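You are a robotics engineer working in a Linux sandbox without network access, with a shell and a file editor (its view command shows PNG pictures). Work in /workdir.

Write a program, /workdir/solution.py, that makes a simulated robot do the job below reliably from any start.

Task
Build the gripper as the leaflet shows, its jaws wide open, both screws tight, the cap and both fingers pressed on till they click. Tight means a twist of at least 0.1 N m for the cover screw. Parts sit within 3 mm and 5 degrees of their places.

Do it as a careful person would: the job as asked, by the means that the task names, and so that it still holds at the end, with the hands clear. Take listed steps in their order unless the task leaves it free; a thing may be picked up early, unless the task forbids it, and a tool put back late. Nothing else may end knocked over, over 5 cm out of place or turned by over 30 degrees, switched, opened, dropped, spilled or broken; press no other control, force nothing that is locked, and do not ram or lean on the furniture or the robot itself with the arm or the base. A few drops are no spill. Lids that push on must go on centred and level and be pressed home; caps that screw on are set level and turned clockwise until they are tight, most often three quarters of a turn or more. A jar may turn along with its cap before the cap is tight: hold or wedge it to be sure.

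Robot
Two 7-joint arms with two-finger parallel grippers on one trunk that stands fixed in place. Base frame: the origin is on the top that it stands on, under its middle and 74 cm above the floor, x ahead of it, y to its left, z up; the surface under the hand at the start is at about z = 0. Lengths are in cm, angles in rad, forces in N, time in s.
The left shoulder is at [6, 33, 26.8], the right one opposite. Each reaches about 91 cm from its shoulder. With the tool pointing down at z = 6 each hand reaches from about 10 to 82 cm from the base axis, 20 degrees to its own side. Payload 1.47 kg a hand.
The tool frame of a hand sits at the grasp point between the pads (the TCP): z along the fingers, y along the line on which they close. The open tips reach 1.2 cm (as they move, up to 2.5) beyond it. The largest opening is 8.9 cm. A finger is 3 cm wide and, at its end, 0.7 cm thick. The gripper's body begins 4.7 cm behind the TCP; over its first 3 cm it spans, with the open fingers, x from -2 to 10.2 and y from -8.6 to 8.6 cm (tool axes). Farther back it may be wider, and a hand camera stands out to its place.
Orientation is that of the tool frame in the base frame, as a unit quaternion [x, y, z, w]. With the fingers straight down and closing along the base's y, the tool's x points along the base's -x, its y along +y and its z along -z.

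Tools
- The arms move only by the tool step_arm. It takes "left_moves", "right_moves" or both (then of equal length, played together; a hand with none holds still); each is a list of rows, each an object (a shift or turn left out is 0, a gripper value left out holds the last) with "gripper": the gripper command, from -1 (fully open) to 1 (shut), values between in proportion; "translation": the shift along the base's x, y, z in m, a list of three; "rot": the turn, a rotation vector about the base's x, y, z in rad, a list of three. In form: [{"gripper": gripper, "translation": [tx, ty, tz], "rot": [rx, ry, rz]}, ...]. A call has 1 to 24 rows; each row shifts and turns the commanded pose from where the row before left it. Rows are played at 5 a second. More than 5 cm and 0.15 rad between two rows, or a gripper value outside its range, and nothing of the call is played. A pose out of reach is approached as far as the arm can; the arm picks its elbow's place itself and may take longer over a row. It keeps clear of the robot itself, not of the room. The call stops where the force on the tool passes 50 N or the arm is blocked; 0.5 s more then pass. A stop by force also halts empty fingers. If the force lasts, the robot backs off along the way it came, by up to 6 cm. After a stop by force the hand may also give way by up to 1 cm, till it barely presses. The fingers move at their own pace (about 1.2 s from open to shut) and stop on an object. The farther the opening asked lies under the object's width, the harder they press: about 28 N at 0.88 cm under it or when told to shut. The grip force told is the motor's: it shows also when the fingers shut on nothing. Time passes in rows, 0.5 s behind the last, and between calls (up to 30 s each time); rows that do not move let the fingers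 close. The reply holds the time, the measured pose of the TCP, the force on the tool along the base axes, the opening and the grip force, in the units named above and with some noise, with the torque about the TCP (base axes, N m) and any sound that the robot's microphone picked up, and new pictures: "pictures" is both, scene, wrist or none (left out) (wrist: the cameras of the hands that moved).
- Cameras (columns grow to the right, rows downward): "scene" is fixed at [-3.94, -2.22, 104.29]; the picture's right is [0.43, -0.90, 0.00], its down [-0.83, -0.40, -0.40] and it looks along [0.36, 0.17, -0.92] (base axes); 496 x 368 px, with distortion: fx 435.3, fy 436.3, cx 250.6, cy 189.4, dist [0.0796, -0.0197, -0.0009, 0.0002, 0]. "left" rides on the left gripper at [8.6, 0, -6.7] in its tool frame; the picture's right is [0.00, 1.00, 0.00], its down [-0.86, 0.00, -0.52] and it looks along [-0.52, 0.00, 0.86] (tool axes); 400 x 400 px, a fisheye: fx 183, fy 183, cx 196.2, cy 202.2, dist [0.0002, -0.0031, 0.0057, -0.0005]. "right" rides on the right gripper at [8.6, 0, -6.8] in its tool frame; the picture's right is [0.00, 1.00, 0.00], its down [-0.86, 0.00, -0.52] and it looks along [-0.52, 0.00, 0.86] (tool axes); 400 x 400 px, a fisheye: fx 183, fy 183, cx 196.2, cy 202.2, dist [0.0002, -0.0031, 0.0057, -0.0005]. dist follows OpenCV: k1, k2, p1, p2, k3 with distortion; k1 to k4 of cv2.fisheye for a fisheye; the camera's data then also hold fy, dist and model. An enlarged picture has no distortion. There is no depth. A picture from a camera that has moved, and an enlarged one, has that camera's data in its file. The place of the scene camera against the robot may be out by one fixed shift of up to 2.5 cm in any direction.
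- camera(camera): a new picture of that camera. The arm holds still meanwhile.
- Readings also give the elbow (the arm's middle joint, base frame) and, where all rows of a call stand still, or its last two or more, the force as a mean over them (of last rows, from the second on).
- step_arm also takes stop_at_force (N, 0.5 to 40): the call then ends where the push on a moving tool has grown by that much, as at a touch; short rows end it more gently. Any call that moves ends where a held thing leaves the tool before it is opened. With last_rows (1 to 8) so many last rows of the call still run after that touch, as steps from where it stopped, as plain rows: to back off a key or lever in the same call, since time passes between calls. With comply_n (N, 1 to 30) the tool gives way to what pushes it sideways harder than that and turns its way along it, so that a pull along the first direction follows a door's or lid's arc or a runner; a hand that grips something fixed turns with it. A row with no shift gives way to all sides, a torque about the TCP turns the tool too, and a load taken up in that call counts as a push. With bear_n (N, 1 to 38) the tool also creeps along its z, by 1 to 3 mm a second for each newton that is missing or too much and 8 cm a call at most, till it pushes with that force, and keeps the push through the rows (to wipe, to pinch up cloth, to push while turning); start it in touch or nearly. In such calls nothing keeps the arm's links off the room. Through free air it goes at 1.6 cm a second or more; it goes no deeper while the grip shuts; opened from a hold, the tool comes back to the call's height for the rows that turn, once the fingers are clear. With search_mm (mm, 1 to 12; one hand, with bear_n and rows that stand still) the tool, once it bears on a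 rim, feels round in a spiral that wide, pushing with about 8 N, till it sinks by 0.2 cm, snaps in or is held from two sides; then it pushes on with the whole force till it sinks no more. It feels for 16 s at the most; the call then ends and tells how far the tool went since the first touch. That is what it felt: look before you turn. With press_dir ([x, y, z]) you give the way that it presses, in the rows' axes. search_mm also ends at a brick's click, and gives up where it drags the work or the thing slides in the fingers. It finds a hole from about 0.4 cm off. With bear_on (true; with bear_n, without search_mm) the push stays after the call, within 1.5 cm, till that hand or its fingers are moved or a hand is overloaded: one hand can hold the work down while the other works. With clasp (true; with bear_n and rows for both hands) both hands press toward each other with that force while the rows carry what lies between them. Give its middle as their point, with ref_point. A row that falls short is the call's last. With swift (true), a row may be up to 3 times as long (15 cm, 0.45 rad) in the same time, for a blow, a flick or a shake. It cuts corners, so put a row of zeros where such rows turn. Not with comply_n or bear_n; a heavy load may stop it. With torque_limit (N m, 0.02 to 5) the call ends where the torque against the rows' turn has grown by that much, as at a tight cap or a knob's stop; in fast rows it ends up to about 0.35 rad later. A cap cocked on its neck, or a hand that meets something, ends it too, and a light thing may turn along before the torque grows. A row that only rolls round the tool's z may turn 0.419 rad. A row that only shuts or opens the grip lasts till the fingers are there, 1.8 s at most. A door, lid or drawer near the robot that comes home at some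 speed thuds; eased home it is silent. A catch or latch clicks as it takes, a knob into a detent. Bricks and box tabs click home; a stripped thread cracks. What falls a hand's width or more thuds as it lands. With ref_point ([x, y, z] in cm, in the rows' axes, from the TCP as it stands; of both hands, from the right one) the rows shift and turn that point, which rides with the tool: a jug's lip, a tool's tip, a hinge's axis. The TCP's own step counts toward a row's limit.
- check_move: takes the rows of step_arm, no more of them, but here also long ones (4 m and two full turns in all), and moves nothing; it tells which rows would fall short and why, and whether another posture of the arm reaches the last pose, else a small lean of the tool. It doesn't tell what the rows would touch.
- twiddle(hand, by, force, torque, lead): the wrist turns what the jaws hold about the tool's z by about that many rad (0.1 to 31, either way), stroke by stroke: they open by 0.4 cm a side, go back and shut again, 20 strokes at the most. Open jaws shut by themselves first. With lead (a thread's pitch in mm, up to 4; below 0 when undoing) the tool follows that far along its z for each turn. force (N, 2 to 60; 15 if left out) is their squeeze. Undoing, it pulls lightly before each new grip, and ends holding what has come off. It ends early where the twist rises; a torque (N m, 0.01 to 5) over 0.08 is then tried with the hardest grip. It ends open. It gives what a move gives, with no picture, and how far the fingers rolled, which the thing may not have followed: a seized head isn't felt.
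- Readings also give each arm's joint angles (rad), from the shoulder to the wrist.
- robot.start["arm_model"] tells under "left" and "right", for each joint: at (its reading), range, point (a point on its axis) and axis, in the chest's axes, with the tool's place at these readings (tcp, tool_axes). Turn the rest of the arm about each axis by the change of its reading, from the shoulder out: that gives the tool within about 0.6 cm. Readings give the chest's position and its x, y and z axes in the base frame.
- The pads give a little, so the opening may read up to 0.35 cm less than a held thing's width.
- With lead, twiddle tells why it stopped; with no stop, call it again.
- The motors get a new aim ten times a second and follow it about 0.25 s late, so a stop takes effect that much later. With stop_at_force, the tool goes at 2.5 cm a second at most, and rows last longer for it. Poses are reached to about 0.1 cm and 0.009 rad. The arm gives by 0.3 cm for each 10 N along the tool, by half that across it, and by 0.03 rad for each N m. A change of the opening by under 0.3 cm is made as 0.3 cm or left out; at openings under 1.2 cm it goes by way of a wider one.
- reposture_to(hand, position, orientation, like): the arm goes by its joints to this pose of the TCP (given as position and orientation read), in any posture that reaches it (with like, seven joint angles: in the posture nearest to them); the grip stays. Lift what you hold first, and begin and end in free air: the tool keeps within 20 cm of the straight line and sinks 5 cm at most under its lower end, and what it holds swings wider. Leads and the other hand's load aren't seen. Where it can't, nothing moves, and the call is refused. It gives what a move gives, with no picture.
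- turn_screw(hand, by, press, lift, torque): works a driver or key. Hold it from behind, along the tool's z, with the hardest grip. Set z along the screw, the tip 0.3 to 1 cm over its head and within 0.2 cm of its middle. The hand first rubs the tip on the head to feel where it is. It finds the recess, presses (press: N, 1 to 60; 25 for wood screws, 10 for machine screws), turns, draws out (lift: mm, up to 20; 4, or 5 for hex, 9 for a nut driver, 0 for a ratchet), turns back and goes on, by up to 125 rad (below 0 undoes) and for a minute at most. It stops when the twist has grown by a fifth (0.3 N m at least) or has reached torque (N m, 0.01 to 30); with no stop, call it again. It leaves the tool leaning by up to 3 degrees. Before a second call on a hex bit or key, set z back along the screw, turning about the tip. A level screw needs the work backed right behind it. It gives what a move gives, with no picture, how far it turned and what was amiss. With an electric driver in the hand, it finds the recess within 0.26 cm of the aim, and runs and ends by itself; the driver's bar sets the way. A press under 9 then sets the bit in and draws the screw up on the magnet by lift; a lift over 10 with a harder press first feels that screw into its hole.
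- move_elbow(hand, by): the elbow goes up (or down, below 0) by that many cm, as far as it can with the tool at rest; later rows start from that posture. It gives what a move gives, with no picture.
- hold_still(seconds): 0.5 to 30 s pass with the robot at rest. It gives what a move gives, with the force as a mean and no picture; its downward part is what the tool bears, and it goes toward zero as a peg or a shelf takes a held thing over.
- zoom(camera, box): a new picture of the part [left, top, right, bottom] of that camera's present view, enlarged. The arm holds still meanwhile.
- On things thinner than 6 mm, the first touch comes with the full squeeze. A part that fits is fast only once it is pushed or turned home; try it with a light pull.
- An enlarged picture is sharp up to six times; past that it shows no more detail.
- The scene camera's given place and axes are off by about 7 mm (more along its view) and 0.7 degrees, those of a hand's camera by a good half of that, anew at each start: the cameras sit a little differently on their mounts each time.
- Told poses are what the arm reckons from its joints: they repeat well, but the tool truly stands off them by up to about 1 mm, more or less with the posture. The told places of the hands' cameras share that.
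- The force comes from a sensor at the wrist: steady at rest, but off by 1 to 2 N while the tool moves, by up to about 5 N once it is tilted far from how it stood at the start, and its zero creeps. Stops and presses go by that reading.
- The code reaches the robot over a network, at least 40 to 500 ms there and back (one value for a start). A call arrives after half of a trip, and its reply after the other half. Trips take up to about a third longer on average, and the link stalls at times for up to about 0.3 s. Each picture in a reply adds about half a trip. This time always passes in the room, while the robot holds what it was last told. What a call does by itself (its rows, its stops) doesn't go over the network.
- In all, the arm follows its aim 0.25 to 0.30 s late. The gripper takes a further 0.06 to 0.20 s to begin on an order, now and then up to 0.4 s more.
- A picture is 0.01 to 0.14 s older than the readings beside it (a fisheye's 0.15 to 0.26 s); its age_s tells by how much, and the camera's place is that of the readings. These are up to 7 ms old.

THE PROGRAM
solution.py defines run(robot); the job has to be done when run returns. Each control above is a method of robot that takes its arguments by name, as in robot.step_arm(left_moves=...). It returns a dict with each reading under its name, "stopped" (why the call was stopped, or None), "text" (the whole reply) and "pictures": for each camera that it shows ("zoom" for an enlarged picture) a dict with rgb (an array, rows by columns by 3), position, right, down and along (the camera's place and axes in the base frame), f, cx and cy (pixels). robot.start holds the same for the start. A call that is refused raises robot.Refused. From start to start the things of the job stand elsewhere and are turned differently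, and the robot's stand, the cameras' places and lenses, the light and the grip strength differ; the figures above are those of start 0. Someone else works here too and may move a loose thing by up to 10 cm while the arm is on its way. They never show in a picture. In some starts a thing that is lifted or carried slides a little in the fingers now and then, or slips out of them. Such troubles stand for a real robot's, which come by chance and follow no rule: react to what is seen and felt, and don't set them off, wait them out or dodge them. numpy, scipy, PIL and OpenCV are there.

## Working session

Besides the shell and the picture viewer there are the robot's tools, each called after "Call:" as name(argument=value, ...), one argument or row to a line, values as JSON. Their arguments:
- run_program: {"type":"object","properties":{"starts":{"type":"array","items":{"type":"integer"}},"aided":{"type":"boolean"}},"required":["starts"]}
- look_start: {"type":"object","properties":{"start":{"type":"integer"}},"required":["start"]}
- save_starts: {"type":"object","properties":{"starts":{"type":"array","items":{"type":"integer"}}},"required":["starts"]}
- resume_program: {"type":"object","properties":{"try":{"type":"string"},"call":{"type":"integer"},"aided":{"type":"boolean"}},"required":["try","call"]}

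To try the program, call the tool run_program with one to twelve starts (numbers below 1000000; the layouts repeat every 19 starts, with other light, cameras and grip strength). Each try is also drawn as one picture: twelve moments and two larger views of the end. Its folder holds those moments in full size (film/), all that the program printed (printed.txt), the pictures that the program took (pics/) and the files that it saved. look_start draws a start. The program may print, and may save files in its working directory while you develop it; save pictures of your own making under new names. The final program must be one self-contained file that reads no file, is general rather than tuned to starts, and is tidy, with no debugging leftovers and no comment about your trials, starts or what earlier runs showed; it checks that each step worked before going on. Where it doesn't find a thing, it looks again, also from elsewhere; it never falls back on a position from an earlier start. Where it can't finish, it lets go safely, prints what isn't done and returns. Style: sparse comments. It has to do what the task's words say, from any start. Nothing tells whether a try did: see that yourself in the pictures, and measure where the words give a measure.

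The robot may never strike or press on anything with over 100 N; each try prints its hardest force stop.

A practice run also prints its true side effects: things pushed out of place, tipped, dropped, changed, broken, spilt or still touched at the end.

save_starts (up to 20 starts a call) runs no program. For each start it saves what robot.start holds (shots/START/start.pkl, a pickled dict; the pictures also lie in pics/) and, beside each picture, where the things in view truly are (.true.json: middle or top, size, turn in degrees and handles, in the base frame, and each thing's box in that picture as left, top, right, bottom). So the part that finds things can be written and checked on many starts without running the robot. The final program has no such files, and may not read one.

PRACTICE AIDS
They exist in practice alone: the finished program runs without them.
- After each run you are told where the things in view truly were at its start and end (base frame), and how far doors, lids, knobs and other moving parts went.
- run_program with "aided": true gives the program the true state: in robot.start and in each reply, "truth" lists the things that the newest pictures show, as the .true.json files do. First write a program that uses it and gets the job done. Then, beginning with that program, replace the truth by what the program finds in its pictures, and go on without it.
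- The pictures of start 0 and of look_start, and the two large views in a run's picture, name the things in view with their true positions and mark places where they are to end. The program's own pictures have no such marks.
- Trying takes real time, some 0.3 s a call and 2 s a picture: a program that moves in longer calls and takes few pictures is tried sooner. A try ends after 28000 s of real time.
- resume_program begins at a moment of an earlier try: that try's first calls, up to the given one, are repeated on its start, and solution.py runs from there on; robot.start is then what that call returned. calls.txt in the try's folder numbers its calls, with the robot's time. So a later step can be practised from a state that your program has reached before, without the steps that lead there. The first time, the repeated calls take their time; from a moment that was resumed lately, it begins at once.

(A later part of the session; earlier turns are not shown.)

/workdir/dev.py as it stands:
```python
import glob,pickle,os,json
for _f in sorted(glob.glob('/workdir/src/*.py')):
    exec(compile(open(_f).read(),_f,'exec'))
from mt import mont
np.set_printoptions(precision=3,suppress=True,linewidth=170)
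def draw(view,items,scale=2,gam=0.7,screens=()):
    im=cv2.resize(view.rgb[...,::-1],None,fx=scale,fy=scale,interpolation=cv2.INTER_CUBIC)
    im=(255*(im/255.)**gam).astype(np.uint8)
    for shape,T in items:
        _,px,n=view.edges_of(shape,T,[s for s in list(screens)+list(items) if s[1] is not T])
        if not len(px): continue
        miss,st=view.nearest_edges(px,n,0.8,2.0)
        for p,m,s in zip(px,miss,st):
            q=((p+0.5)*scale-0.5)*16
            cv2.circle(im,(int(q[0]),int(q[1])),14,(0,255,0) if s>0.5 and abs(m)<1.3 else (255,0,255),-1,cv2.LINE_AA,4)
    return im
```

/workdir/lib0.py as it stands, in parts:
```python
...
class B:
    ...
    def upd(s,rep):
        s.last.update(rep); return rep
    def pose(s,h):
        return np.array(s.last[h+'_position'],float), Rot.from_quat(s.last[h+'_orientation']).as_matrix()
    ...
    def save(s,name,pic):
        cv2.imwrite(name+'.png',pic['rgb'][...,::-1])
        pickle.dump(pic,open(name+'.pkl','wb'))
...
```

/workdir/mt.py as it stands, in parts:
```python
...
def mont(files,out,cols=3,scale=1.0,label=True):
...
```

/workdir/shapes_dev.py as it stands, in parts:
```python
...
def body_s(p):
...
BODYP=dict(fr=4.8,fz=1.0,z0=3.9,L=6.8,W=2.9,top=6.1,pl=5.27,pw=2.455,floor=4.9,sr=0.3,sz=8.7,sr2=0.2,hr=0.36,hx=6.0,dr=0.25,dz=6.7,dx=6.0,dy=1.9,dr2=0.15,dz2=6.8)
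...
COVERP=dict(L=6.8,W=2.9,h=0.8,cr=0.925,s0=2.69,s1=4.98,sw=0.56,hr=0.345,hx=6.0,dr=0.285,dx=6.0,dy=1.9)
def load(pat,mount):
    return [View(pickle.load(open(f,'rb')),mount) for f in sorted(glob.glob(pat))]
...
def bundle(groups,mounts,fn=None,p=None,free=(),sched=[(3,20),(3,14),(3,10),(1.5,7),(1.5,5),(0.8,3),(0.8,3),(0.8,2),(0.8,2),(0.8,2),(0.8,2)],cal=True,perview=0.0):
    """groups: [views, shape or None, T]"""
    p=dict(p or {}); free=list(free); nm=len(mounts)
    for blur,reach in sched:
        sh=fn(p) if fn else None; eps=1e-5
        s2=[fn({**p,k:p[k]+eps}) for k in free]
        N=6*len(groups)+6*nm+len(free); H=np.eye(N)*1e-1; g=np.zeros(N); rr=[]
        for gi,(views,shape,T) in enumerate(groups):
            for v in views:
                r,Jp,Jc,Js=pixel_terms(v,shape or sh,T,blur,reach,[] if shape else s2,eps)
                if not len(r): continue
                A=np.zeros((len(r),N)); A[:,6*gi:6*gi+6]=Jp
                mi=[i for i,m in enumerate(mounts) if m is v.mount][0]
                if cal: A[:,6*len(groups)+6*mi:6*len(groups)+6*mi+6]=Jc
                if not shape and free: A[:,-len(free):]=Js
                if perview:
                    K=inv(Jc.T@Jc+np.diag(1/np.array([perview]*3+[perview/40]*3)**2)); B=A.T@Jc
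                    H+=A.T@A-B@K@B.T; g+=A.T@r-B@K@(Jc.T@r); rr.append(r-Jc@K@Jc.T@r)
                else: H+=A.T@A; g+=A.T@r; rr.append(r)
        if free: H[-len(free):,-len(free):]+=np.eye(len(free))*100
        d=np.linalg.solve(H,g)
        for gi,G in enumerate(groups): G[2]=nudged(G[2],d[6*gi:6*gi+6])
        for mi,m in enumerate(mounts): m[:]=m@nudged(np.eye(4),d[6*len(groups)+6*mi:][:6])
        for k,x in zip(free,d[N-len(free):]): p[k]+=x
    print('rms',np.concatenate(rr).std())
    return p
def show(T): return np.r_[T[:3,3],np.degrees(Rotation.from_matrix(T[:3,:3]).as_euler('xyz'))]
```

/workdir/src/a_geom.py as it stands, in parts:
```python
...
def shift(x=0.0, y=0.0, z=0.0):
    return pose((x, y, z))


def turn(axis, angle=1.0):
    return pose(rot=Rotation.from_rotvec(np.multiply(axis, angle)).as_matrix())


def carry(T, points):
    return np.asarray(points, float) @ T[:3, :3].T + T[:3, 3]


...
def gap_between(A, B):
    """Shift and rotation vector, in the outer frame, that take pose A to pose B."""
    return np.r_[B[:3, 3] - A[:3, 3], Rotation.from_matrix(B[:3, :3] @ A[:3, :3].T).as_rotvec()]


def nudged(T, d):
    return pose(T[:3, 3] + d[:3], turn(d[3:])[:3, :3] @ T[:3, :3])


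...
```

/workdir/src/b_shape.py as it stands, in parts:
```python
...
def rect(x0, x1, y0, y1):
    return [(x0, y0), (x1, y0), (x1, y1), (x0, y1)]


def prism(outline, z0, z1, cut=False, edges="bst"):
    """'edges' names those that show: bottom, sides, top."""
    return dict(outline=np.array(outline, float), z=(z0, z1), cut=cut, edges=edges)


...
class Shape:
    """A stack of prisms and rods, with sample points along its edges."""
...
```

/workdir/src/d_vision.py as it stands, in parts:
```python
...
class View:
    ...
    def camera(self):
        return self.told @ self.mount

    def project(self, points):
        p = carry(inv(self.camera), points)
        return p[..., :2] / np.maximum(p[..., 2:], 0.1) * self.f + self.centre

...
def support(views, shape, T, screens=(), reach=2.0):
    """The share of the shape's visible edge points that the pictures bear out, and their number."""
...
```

View /workdir/v/a.png

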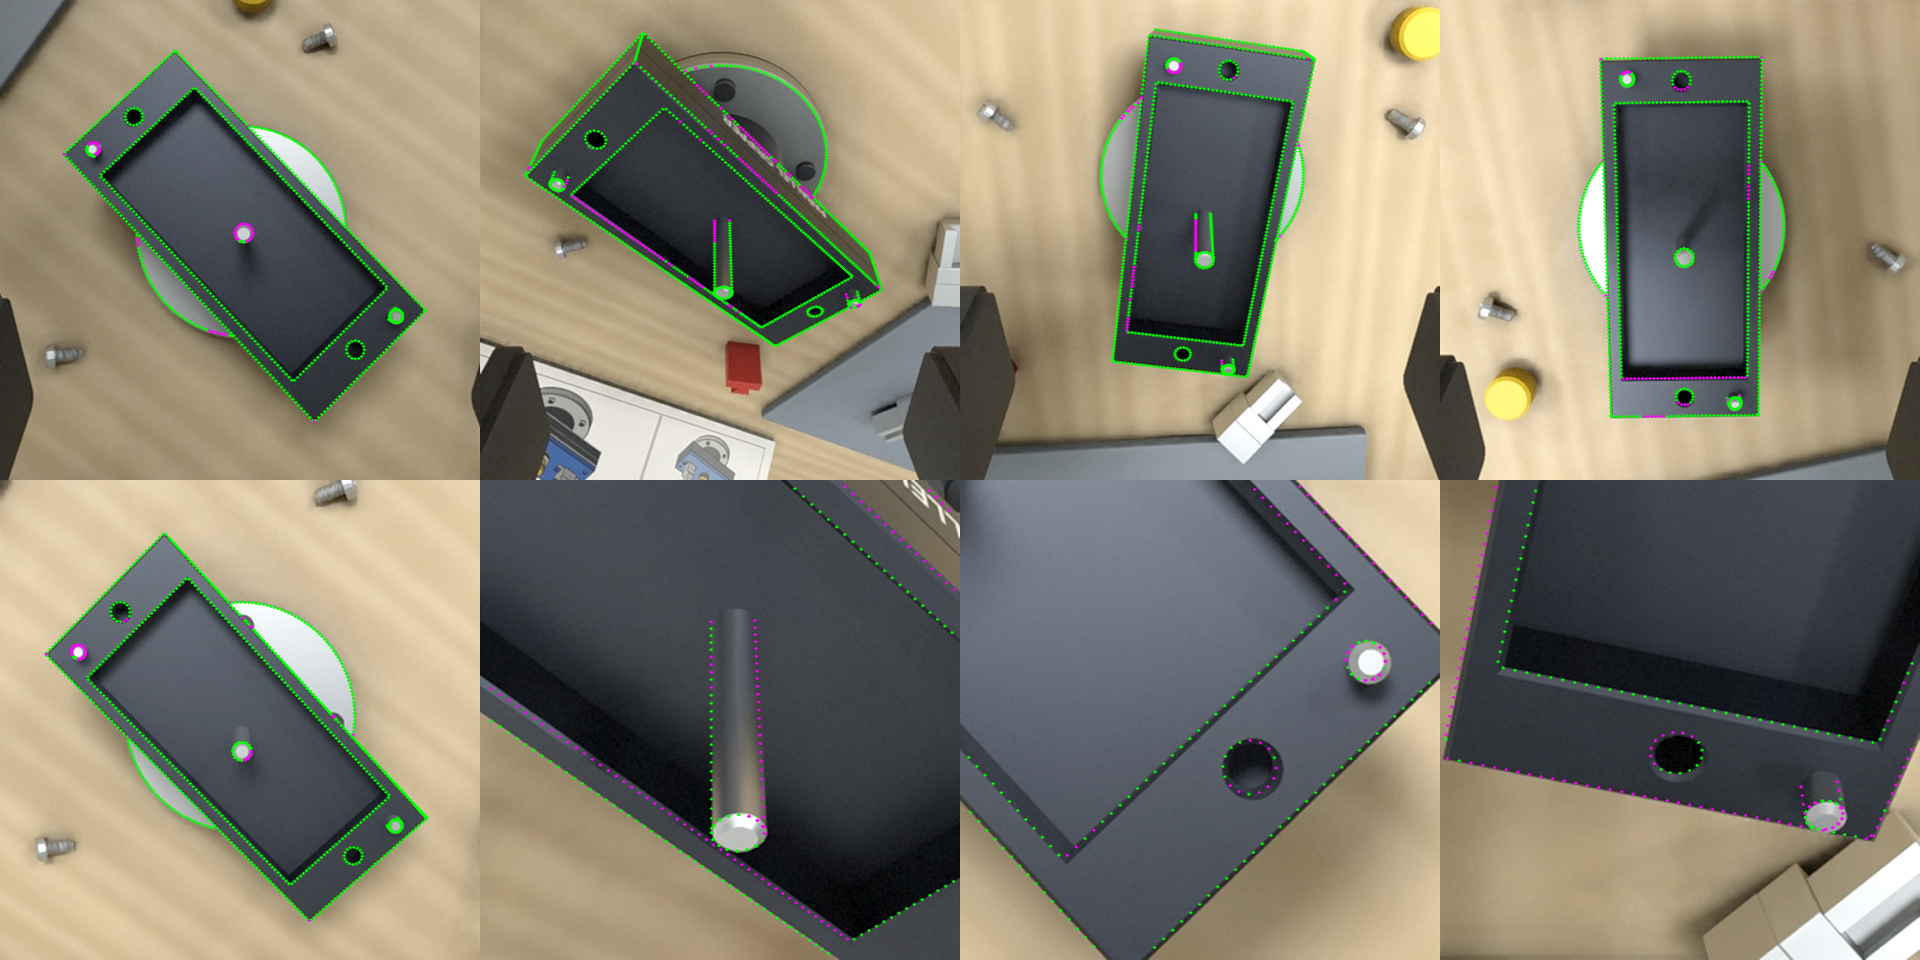

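```bash
cd /workdir; python3 - <<'E'
import re
s=open('shapes_dev.py').read()
a=s.index("                if perview:"); b=s.index("                else: H+=")
s=s[:a]+'''                if perview:
                    if not hasattr(v,'told0'): v.told0=v.told.copy()
                    W=np.diag(1/np.array([perview]*3+[perview/40]*3)**2)
                    cur=gap_between(np.eye(4),inv(v.told0@v.mount)@v.camera)
                    K=inv(Jc.T@Jc+W); B=A.T@Jc; gv=Jc.T@r-W@cur
                    H+=A.T@A-B@K@B.T; g+=A.T@r-B@K@gv; rr.append(r); pv.append((v,K,B,gv))
'''+s[b:]
s=s.replace("g=np.zeros(N); rr=[]","g=np.zeros(N); rr=[]; pv=[]")
s=s.replace("        for gi,G in enumerate(groups)","        for v,K,B,gv in pv: v.told=v.camera@nudged(np.eye(4),K@(gv-B.T@d))@inv(v.mount)\n        for gi,G in enumerate(groups)")
s+='''
def rectv(v,T,z,x0,x1,y0,y1,s=100,gam=0.8,grid=0.5):
    xs=np.arange(x0,x1,1/s); ys=np.arange(y1,y0,-1/s); XX,YY=np.meshgrid(xs,ys)
    uv=v.project(carry(T,np.dstack([XX,YY,0*XX+z]))).astype(np.float32)
    im=cv2.remap(v.rgb[...,::-1],uv,None,cv2.INTER_CUBIC); im=(255*(im/255.)**gam).astype(np.uint8)
    for x in np.arange(np.ceil(x0),x1,grid):
        u=int(round((x-x0)*s)); cv2.line(im,(u,0),(u,8),(0,255,0),1); cv2.putText(im,'%g'%x,(u-8,20),0,0.35,(0,255,0),1)
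    for y in np.arange(np.ceil(y0),y1,grid):
        w=int(round((y1-y)*s)); cv2.line(im,(0,w),(8,w),(0,255,0),1); cv2.putText(im,'%g'%y,(10,w+4),0,0.35,(0,255,0),1)
    return im
def fmt(p): return ' '.join('%s=%.3f'%kv for kv in p.items())
'''
open('shapes_dev.py','w').write(s)
E
cat > t2.py <<'E'
from shapes_dev import *
d='runs/008_start0'
BODYP.update(top=6.0,floor=4.8,z0=3.7,dz=6.6,dz2=6.7)
M=np.eye(4)
vb=load(d+'/left_body?.pkl',M)
G=[[vb,body_s(BODYP),shift(26.4,0.2,0)@turn(Z,np.radians(-153))]]
bundle(G,[M]); print(show(M),show(G[0][2])); np.save(d+'/Ml.npy',M)
Mr=np.load(d+'/Mr.npy')
def V(n): return load(f'{d}/{n}.pkl',Mr if n[0]=='r' else M)[0]
D=np.radians
ims=[rectv(V('left_slide0'),shift(29.8,42,0)@turn(Z,D(-90)),2.05,-4,4,-3,3),
rectv(V('left_finger3'),shift(41.9,31.9,0)@turn(Z,D(-12)),2.9,-3,3,-2,2,130),
rectv(V('left_pad0'),shift(44.1,18.5,0)@turn(Z,D(-158)),3.12,-1.5,1.5,-1.5,1.5,200),
rectv(V('right_pinion0'),shift(14.6,-6,0)@turn(Z,D(-56)),1.0,-1.8,1.8,-1.8,1.8,160)]
mont(ims,'v/a.png',2)
mont([d+'/'+n+'.png' for n in 'right_screw0 right_screw1 right_screw2 right_bush1 right_cap1 right_pinion2 left_finger0 left_finger1 left_finger2 left_slide4'.split()],'v/b.png',5,0.9)
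E
python3 t2.py
```

```text
rms 0.40978941128841856
[-0.07   0.27  -0.671  0.172 -0.746  1.426] [  26.013    0.102    0.01     0.774   -1.245 -154.871]
```

View /workdir/v/a.png

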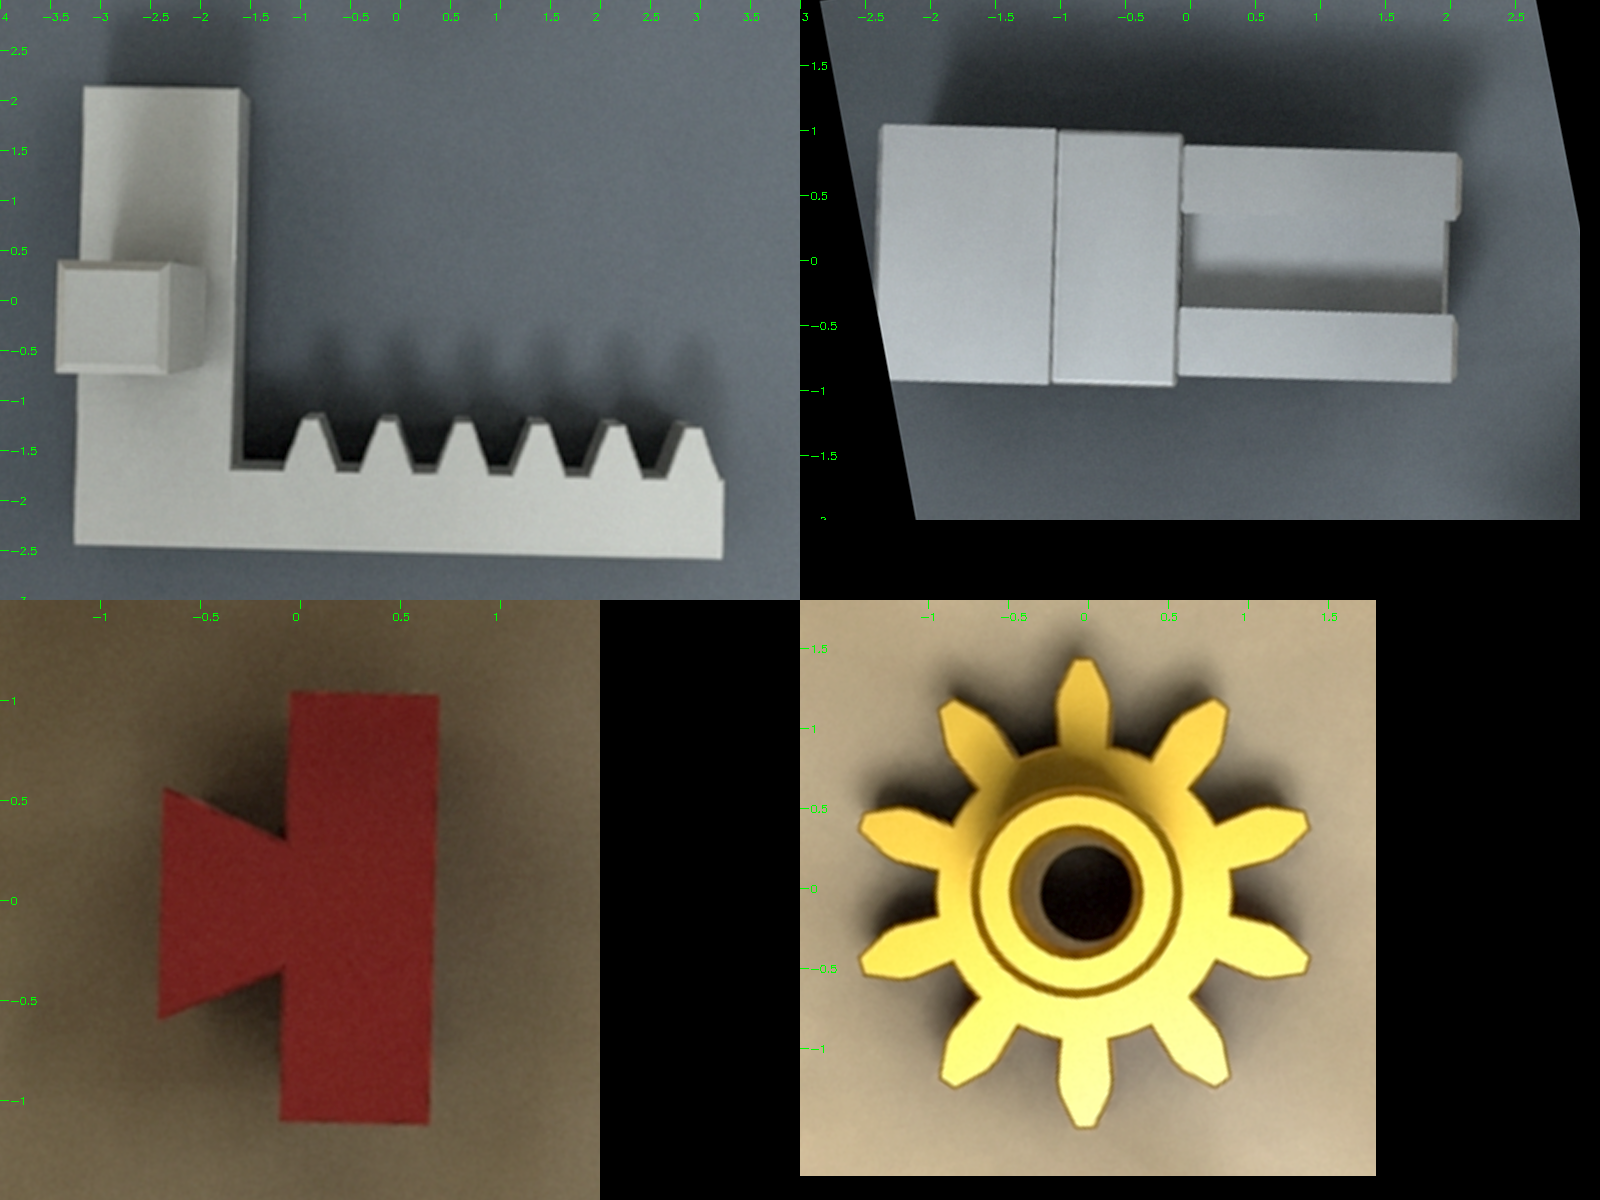

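View /workdir/v/b.png

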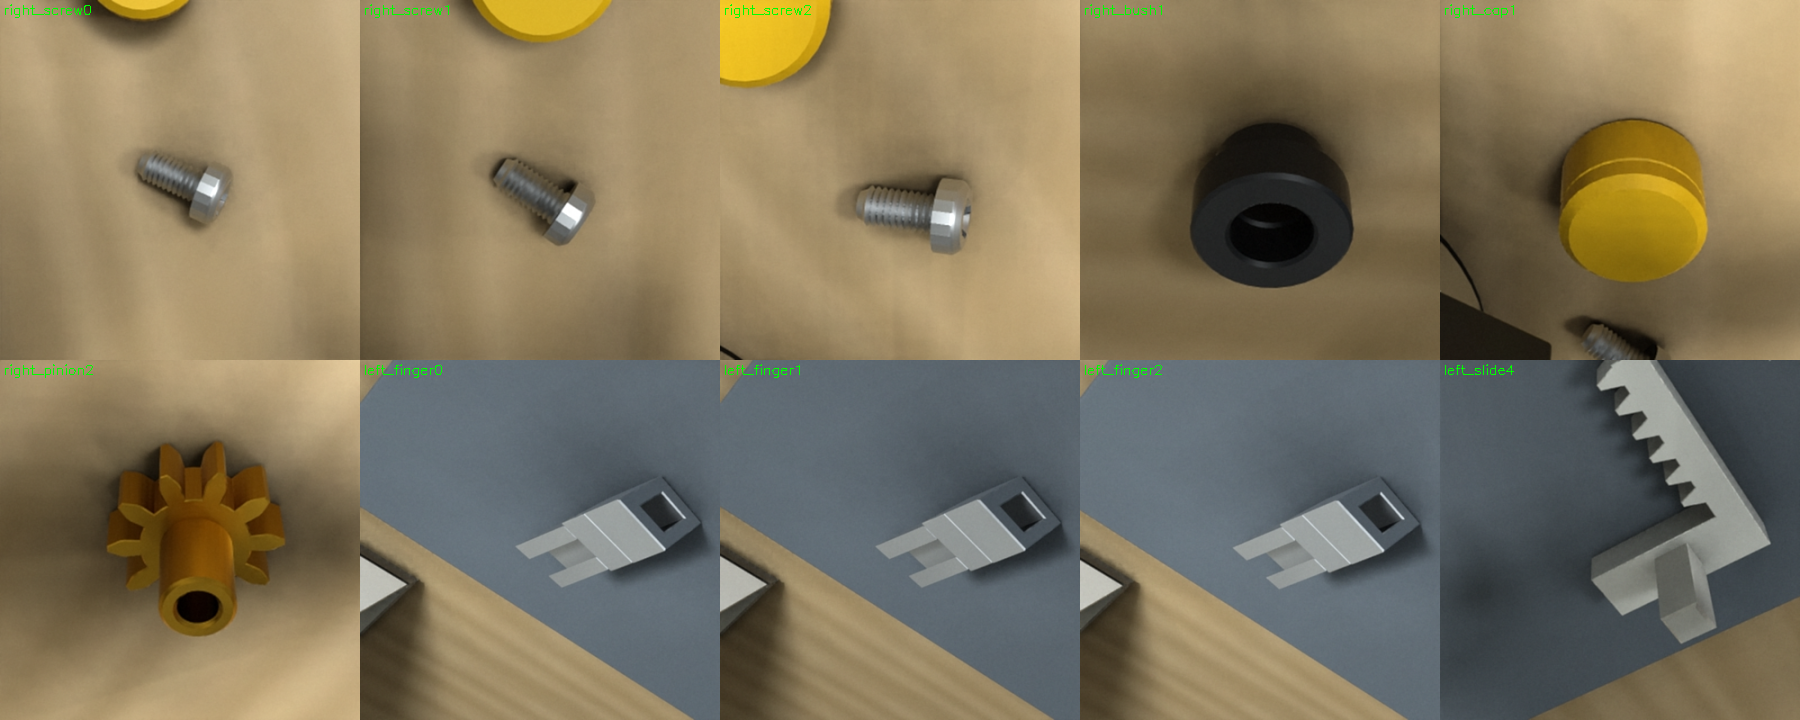

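```bash
cd /workdir; cat >> shapes_dev.py <<'E'
def slide_s(p):
    o=[(-p['a'],-p['w']),(p['e'],-p['w']),(p['e'],-p['root'])]
    for i in range(5,-1,-1):
        c=p['t0']+i*p['pitch']; o+=[(c+p['tb'],-p['root']),(c+p['tt'],-p['tip']),(c-p['tt'],-p['tip']),(c-p['tb'],-p['root'])]
    o+=[(p['b'],-p['root']),(p['b'],p['w2']),(-p['a'],p['w2'])]
    q=p['q'];q2=p['q2']
    return Shape([prism(o,0,p['h']),prism(rect(-q,q,-q,q),p['h'],p['z1']),prism(rect(-q2,q2,-q2,q2),p['z1'],p['z2'],edges='t')],0.1)
SLIDEP=dict(a=0.8,b=0.8,w=2.35,w2=2.35,e=5.9,root=1.55,tip=1.0,t0=1.6,pitch=0.78,tb=0.27,tt=0.085,h=1.15,q=0.5,q2=0.42,z1=3.32,z2=3.4)
def finger_s(p):
    a=p['a'];s=p['s']
    o=[(-p['bk'],-p['w']),(p['fr'],-p['w']),(p['fr'],-p['m']),(p['gx'],-p['gw']),(p['gx'],p['gw']),(p['fr'],p['m']),(p['fr'],p['w']),(-p['bk'],p['w'])]
    return Shape([prism(rect(-p['ax'],p['ax'],-a,a),0,p['z1']),prism(rect(-p['ax'],p['ax'],-a,a),p['z1'],p['z2'],edges='st'),prism(rect(-s,s,-s,s),0,p['z1'],cut=True,edges='b'),prism(o,p['z2'],p['z3'])],0.1)
FINGERP=dict(a=1.0,ax=1.0,s=0.58,z1=1.4,z2=2.38,z3=4.6,bk=0.45,fr=1.0,w=0.9,m=0.37,gx=0.3,gw=0.65)
def pad_s(p):
    o=[(p['t'],-p['w']),(p['t'],p['w']),(0,p['w']),(0,p['n']),(-p['d'],p['m']),(-p['d'],-p['m']),(0,-p['n']),(0,-p['w'])]
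    return Shape([prism(o,0,p['h'])],0.1)
PADP=dict(t=0.76,w=1.1,n=0.33,d=0.64,m=0.59,h=3.12)
def pinion_s(p):
    o=[]
    for i in range(10):
        R=turn(Z,PI/2+i*PI/5)[:2,:2]
        o+=[R@q for q in [(p['r0'],-p['w0']),(p['r1'],-p['w1']),(p['r2'],-p['w2']),(p['r2'],p['w2']),(p['r1'],p['w1']),(p['r0'],p['w0'])]]
    return Shape([prism(o,0,p['h']),rod(p['hub'],p['h'],p['z']),rod(p['bore'],0,p['z'],cut=True)],0.1)
PINP=dict(r0=0.905,w0=0.15,r1=1.22,w1=0.16,r2=1.46,w2=0.055,h=1.05,hub=0.6,z=2.58,bore=0.36)
def bush_s(p):
    return Shape([rod(p['r0'],0,p['z1']),rod(p['r1'],p['z1'],p['z2']),rod(p['bore'],0,p['z2'],cut=True)],0.1)
BUSHP=dict(r0=0.88,r1=1.2,z1=0.75,z2=1.6,bore=0.68)
def cap_s(p):
    return Shape([rod(p['r'],0,p['z1']),rod(p['r'],p['z1'],p['z2'],edges='st'),rod(p['r2'],p['z2'],p['z3'],edges='t')],0.1)
CAPP=dict(r=1.1,r2=0.95,z1=0.95,z2=1.3,z3=1.45)
def screw_s(p):
    return Shape([rod(p['rt'],0,p['z0'],edges='b'),rod(p['r'],p['z0'],p['z1'],edges='s'),rod(p['R'],p['z1'],p['z2']),rod(p['R2'],p['z2'],p['z3'],edges='t')],0.05)
SCREWP=dict(rt=0.2,z0=0.12,r=0.28,z1=1.15,R=0.55,z2=1.48,R2=0.44,z3=1.6)
E
cat > t3.py <<'E'
from shapes_dev import *
D=np.radians
S1=[(3,25),(3,18),(3,14),(3,10),(1.5,7),(1.5,7),(1.5,5)]
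S2=[(3,10),(1.5,7),(1.5,5),(1.5,5),(0.8,3),(0.8,3),(0.8,3),(0.8,2),(0.8,2),(0.8,2)]
ims=[]
for d in ('runs/008_start0','runs/008_start19'):
    Ml=np.eye(4); Mr=np.load(d+'/Mr.npy')
    jobs=[('left_slide',slide_s,SLIDEP,shift(29.8,44.55,0.9)@turn(Z,D(-90)),('e','w2','a')),
      ('left_finger',finger_s,FINGERP,shift(41.9,31.9,1.9)@turn(Z,D(-12))@turn(Z,PI)@turn(Y,-PI/2)@shift(0,0,-2.3),('a',)),
      ('left_pad',pad_s,PADP,shift(44.1,18.5,0)@turn(Z,D(-158))@shift(-0.06),('w',)),
      ('right_cover',cover_s,COVERP,shift(35.3,-13.5,0.9)@turn(Z,D(-90)),('L',)),
      ('right_pinion',pinion_s,PINP,shift(14.6,-6,0)@turn(Z,D(-56)),()),
      ('right_bush',bush_s,BUSHP,shift(34.9,-33.5,0),('r1',)),
      ('right_cap',cap_s,CAPP,shift(19.6,2.5,0) if d[-2]=='t' else shift(20.3,2.5,0),('r',)),
      ('right_screw',screw_s,SCREWP,shift(22.6,6.4,0.4)@turn(Z,D(-37))@turn(Y,D(-75))@shift(0,0,-0.8),('z3',))]
    for n,fn,P,T,fixed in jobs:
        M=Ml if n[0]=='l' else Mr
        vs=load(f'{d}/{n}?.pkl',M)
        if n=='left_slide' and d[-2]=='t': vs+=load('runs/006_start0/slide[01].pkl',M)
        if n=='left_finger' and d[-2]=='t': vs+=load('runs/006_start0/finger?.pkl',M)
        if n=='right_cap':
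            if d[-2]!='t': continue
            vs=load('runs/006_start0/cap?.pkl',M); T=shift(22.3,2.4,0)
        if n=='right_screw':
            if d[-2]!='t': continue
            T=max([fit(vs,fn(P),shift(22.6,6.4,0.4)@turn(Z,a)@turn(Y,D(75))@shift(0,0,-0.8),0.25) for a in np.arange(12)*PI/6],key=lambda T:support(vs,fn(P),T)[0])
        G=[[vs,None,T]]
        bundle(G,[M],fn,P,sched=S1*2,cal=n=='left_slide')
        p=bundle(G,[M],fn,P,[k for k in P if k not in fixed],sched=S2,cal=n=='left_slide',perview=0.03)
        print(n,show(M),show(G[0][2]),fmt(p))
        if d[-2]=='t': ims+=[draw(v,[(fn(p),G[0][2])],1.1) for v in (vs[1],vs[-1])]
    np.save(d+'/Ml.npy',Ml)
mont(ims,'v/a.png',4)
E
time python3 t3.py | grep -v rms
```

```text
left_slide [ 0.573 -0.33  -1.816 -2.297 -3.199 -4.821] [ 29.646  44.575   1.352  -5.669  -2.836 -84.78 ] a=0.800 b=0.837 w=2.447 w2=2.350 e=5.900 root=1.650 tip=1.121 t0=1.687 pitch=0.782 tb=0.272 tt=0.085 h=1.182 q=0.515 q2=0.459 z1=3.312 z2=3.488
left_finger [ 0.573 -0.33  -1.816 -2.297 -3.199 -4.821] [  39.609   32.446    2.278  -26.731  -87.17  -161.052] a=1.000 ax=0.862 s=0.570 z1=1.446 z2=2.428 z3=4.705 bk=0.356 fr=0.862 w=0.943 m=0.383 gx=0.217 gw=0.750
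left_pad [ 0.573 -0.33  -1.816 -2.297 -3.199 -4.821] [  44.181   18.447    0.301   -0.04    -5.352 -155.987] t=0.805 w=1.100 n=0.358 d=0.659 m=0.636 h=3.048
right_cover [-0.27  -0.187 -0.812 -0.053  0.242 -0.064] [ 35.366 -13.527   0.954   0.299  -0.03  -89.979] L=6.800 W=2.889 h=0.749 cr=0.922 s0=2.697 s1=4.968 sw=0.566 hr=0.332 hx=6.005 dr=0.271 dx=6.005 dy=1.897
right_pinion [-0.27  -0.187 -0.812 -0.053  0.242 -0.064] [ 14.566  -6.008   0.007   0.073   0.152 -55.818] r0=0.919 w0=0.154 r1=1.217 w1=0.171 r2=1.473 w2=0.060 h=0.951 hub=0.601 z=2.522 bore=0.319
right_bush [-0.27  -0.187 -0.812 -0.053  0.242 -0.064] [ 34.988 -33.51    0.022  -0.283   0.013  -0.003] r0=0.882 r1=1.200 z1=0.771 z2=1.505 bore=0.690
right_cap [-0.27  -0.187 -0.812 -0.053  0.242 -0.064] [22.306  2.423 -0.03   0.028 -0.111  0.008] r=1.100 r2=0.950 z1=0.943 z2=1.307 z3=1.481
right_screw [-0.27  -0.187 -0.812 -0.053  0.242 -0.064] [ 23.227   5.982   0.257   5.646  75.165 149.471] rt=0.207 z0=0.120 r=0.287 z1=1.194 R=0.541 z2=1.521 R2=0.433 z3=1.600
left_slide [-0.164 -0.129  0.733 -0.232 -0.268  0.26 ] [ 29.912  44.363   1.121   0.371  -0.134 -90.104] a=0.800 b=0.816 w=2.390 w2=2.350 e=5.900 root=1.570 tip=1.036 t0=1.628 pitch=0.789 tb=0.276 tt=0.081 h=0.956 q=0.507 q2=0.507 z1=3.292 z2=3.292
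left_finger [-0.164 -0.129  0.733 -0.232 -0.268  0.26 ] [ 39.702  32.217   2.167  27.139 -89.753 140.516] a=1.000 ax=1.004 s=0.529 z1=1.427 z2=2.410 z3=4.557 bk=0.401 fr=1.002 w=0.907 m=0.370 gx=0.366 gw=0.651
left_pad [-0.164 -0.129  0.733 -0.232 -0.268  0.26 ] [  44.247   18.439    0.296   -0.105   -0.062 -158.241] t=0.769 w=1.100 n=0.320 d=0.634 m=0.602 h=3.041
right_cover [ 0.17   0.246  0.558  0.168 -0.166 -0.07 ] [ 35.335 -13.411   0.868   0.173  -0.021 -89.88 ] L=6.800 W=2.887 h=0.771 cr=0.929 s0=2.693 s1=4.973 sw=0.572 hr=0.338 hx=6.005 dr=0.277 dx=6.005 dy=1.899
right_pinion [ 0.17   0.246  0.558  0.168 -0.166 -0.07 ] [ 14.548  -5.92    0.059   0.181  -0.037 -55.742] r0=0.914 w0=0.154 r1=1.222 w1=0.167 r2=1.465 w2=0.059 h=0.947 hub=0.598 z=2.504 bore=0.320
right_bush [ 0.17   0.246  0.558  0.168 -0.166 -0.07 ] [ 34.951 -33.415   0.017   0.116   0.055   0.002] r0=0.898 r1=1.200 z1=0.744 z2=1.479 bore=0.690
real	0m10.802s
user	0m10.769s
sys	0m0.199s
```

View /workdir/v/a.png

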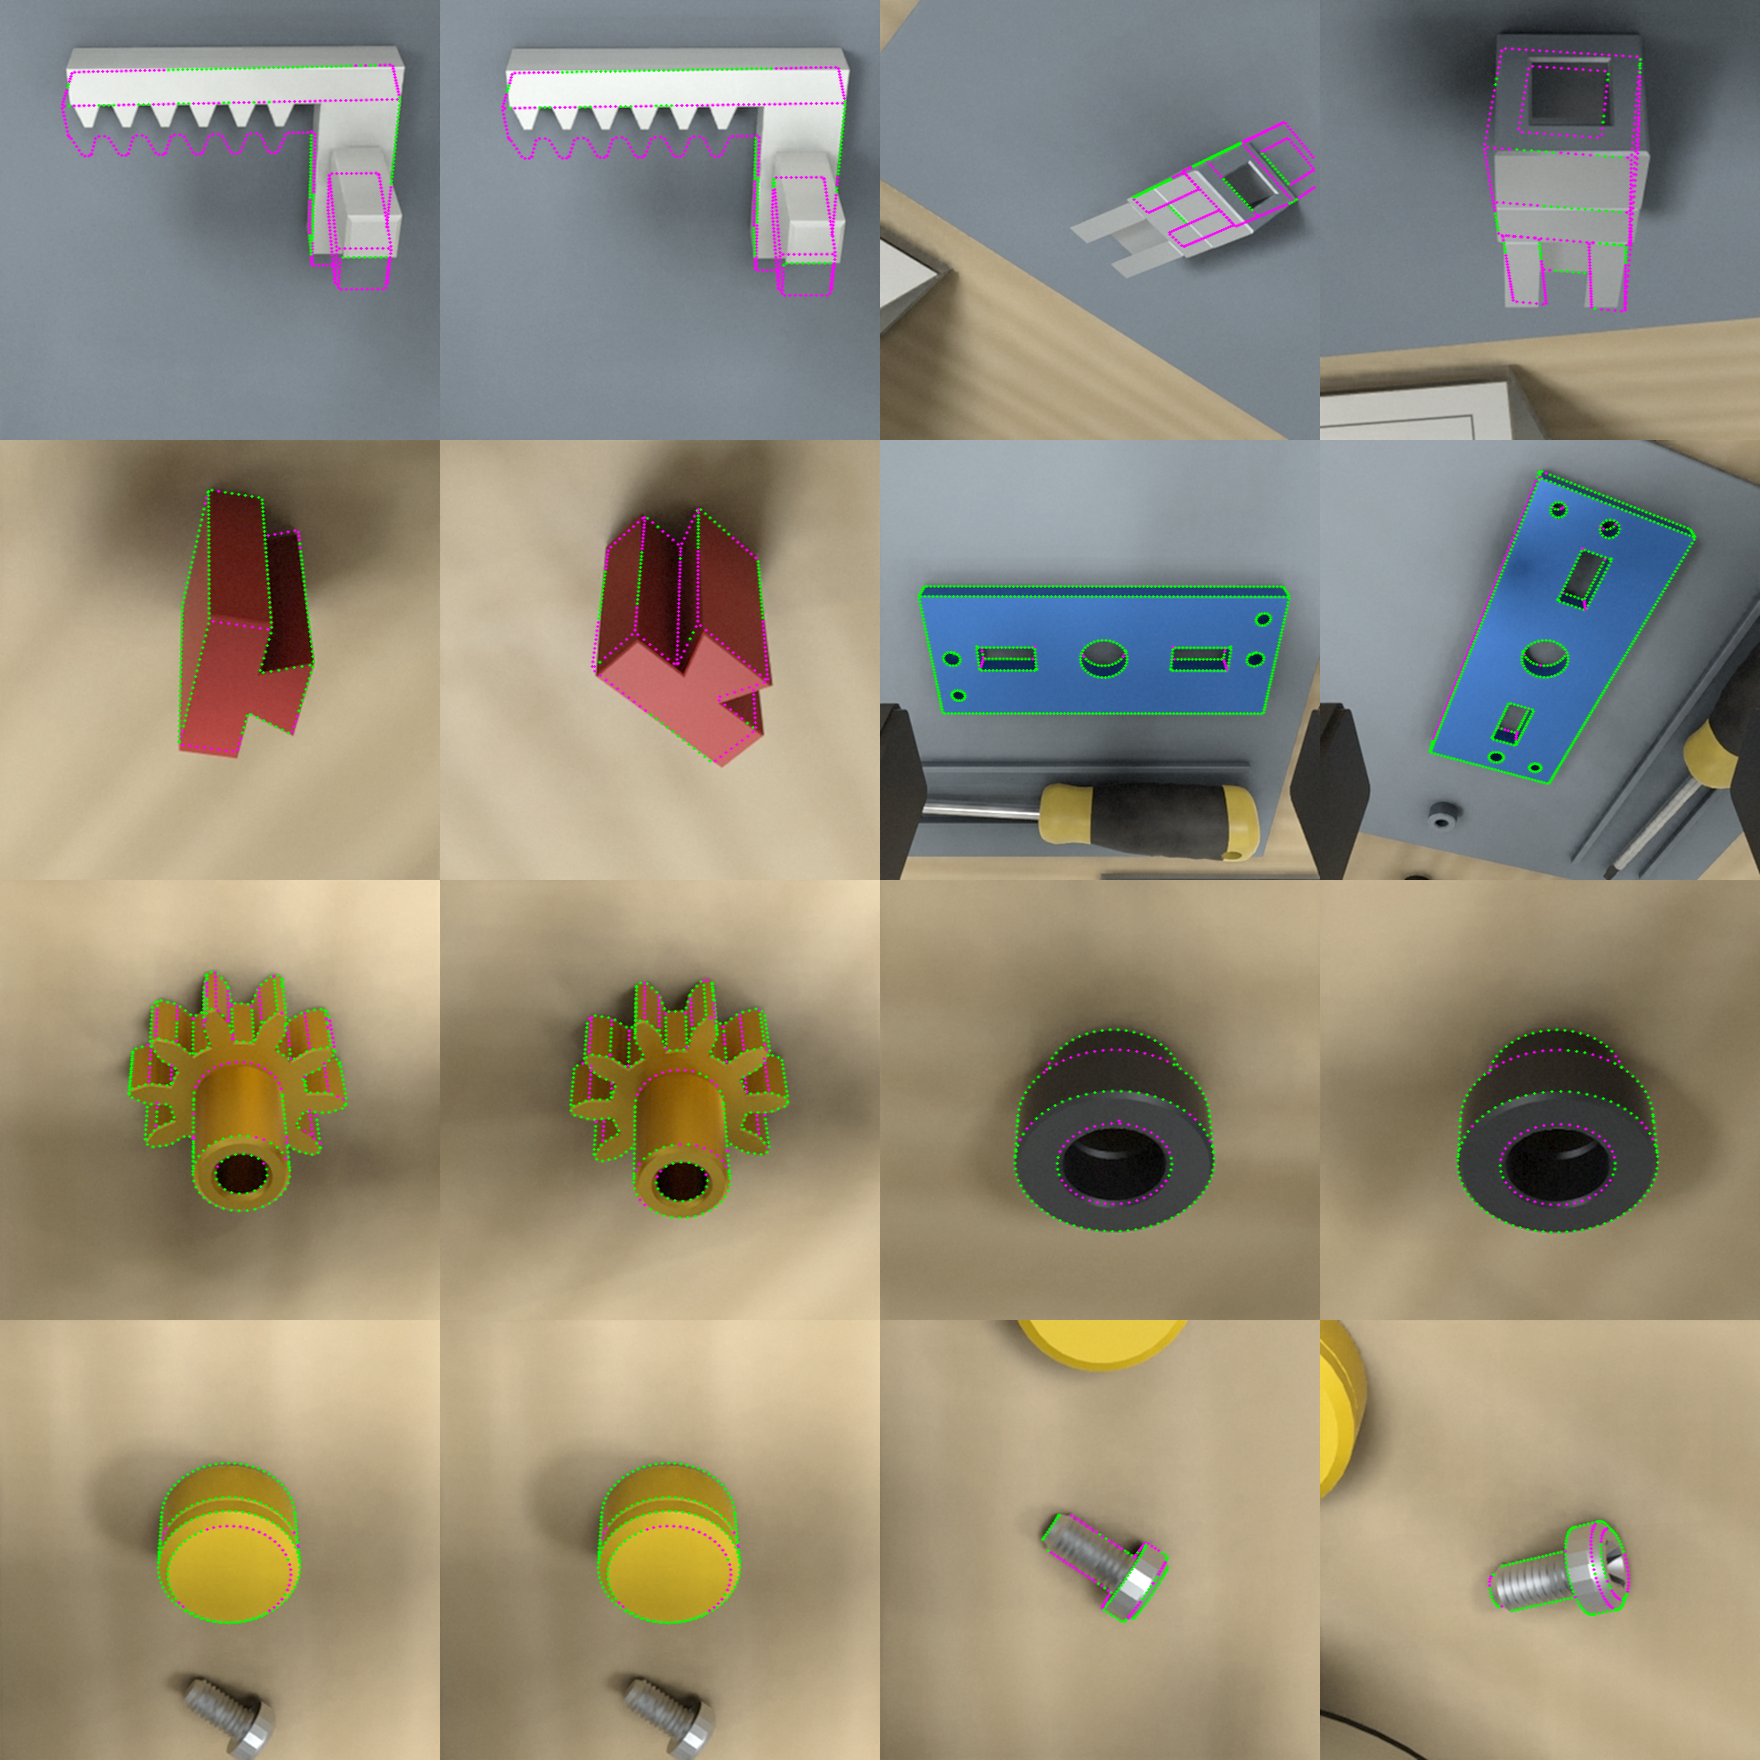

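```bash
cd /workdir; cat lib0.py > solution.py; cat >> solution.py <<'E'
def run(robot):
    b=B(robot); h='right'
    cmd=b.pose(h)[0].copy()
    def mv(rows,**kw):
        nonlocal cmd
        for r in rows: cmd=cmd+np.array(r,float)
        b.upd(robot.step_arm(right_moves=[{'translation':[float(x)/100 for x in r]} for r in rows],**kw))
        return np.round((b.pose(h)[0]-cmd)*100).astype(int)
    def f(e): return '(%d %d %d)'%tuple(e)
    d=np.array([33,-5,16.])-cmd
    print('arrive',f(mv([d/5]*5)))
    o=[]
    for i in range(12):
        b.upd(robot.hold_still(seconds=0.5)); o.append(f(np.round((b.pose(h)[0]-cmd)*100)))
    print('hold',*o)
    print('still',*[f(mv([(0,0,0)])) for i in range(10)])
    for ax in np.eye(3):
        print('ramp',ax,*[f(mv([ax*0.02])) for i in range(16)])
        print('back',ax,*[f(mv([-ax*0.02])) for i in range(16)])
    for n in (1,4,10,20):
        o=[]
        for i in range(5):
            e=mv([(0,0,1)]); o.append('up'+f(e)); o.append(f(mv([(0,0,-1/n)]*n)))
        print('down',n,*o)
    print('steps',*[f(mv([(0,0,-0.1)])) for i in range(15)])
    for a in (0.1,0.2):
        o=[]
        for i in range(8):
            o.append(f(mv([(a,a,0),(-2*a,-2*a,0),(1.5*a,1.5*a,0),(-.75*a,-.75*a,0),(.25*a,.25*a,0),(0,0,0)])))
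        print('dither',a,*o)
    print(b.last['text'])
E
```

```text
(no output)
```

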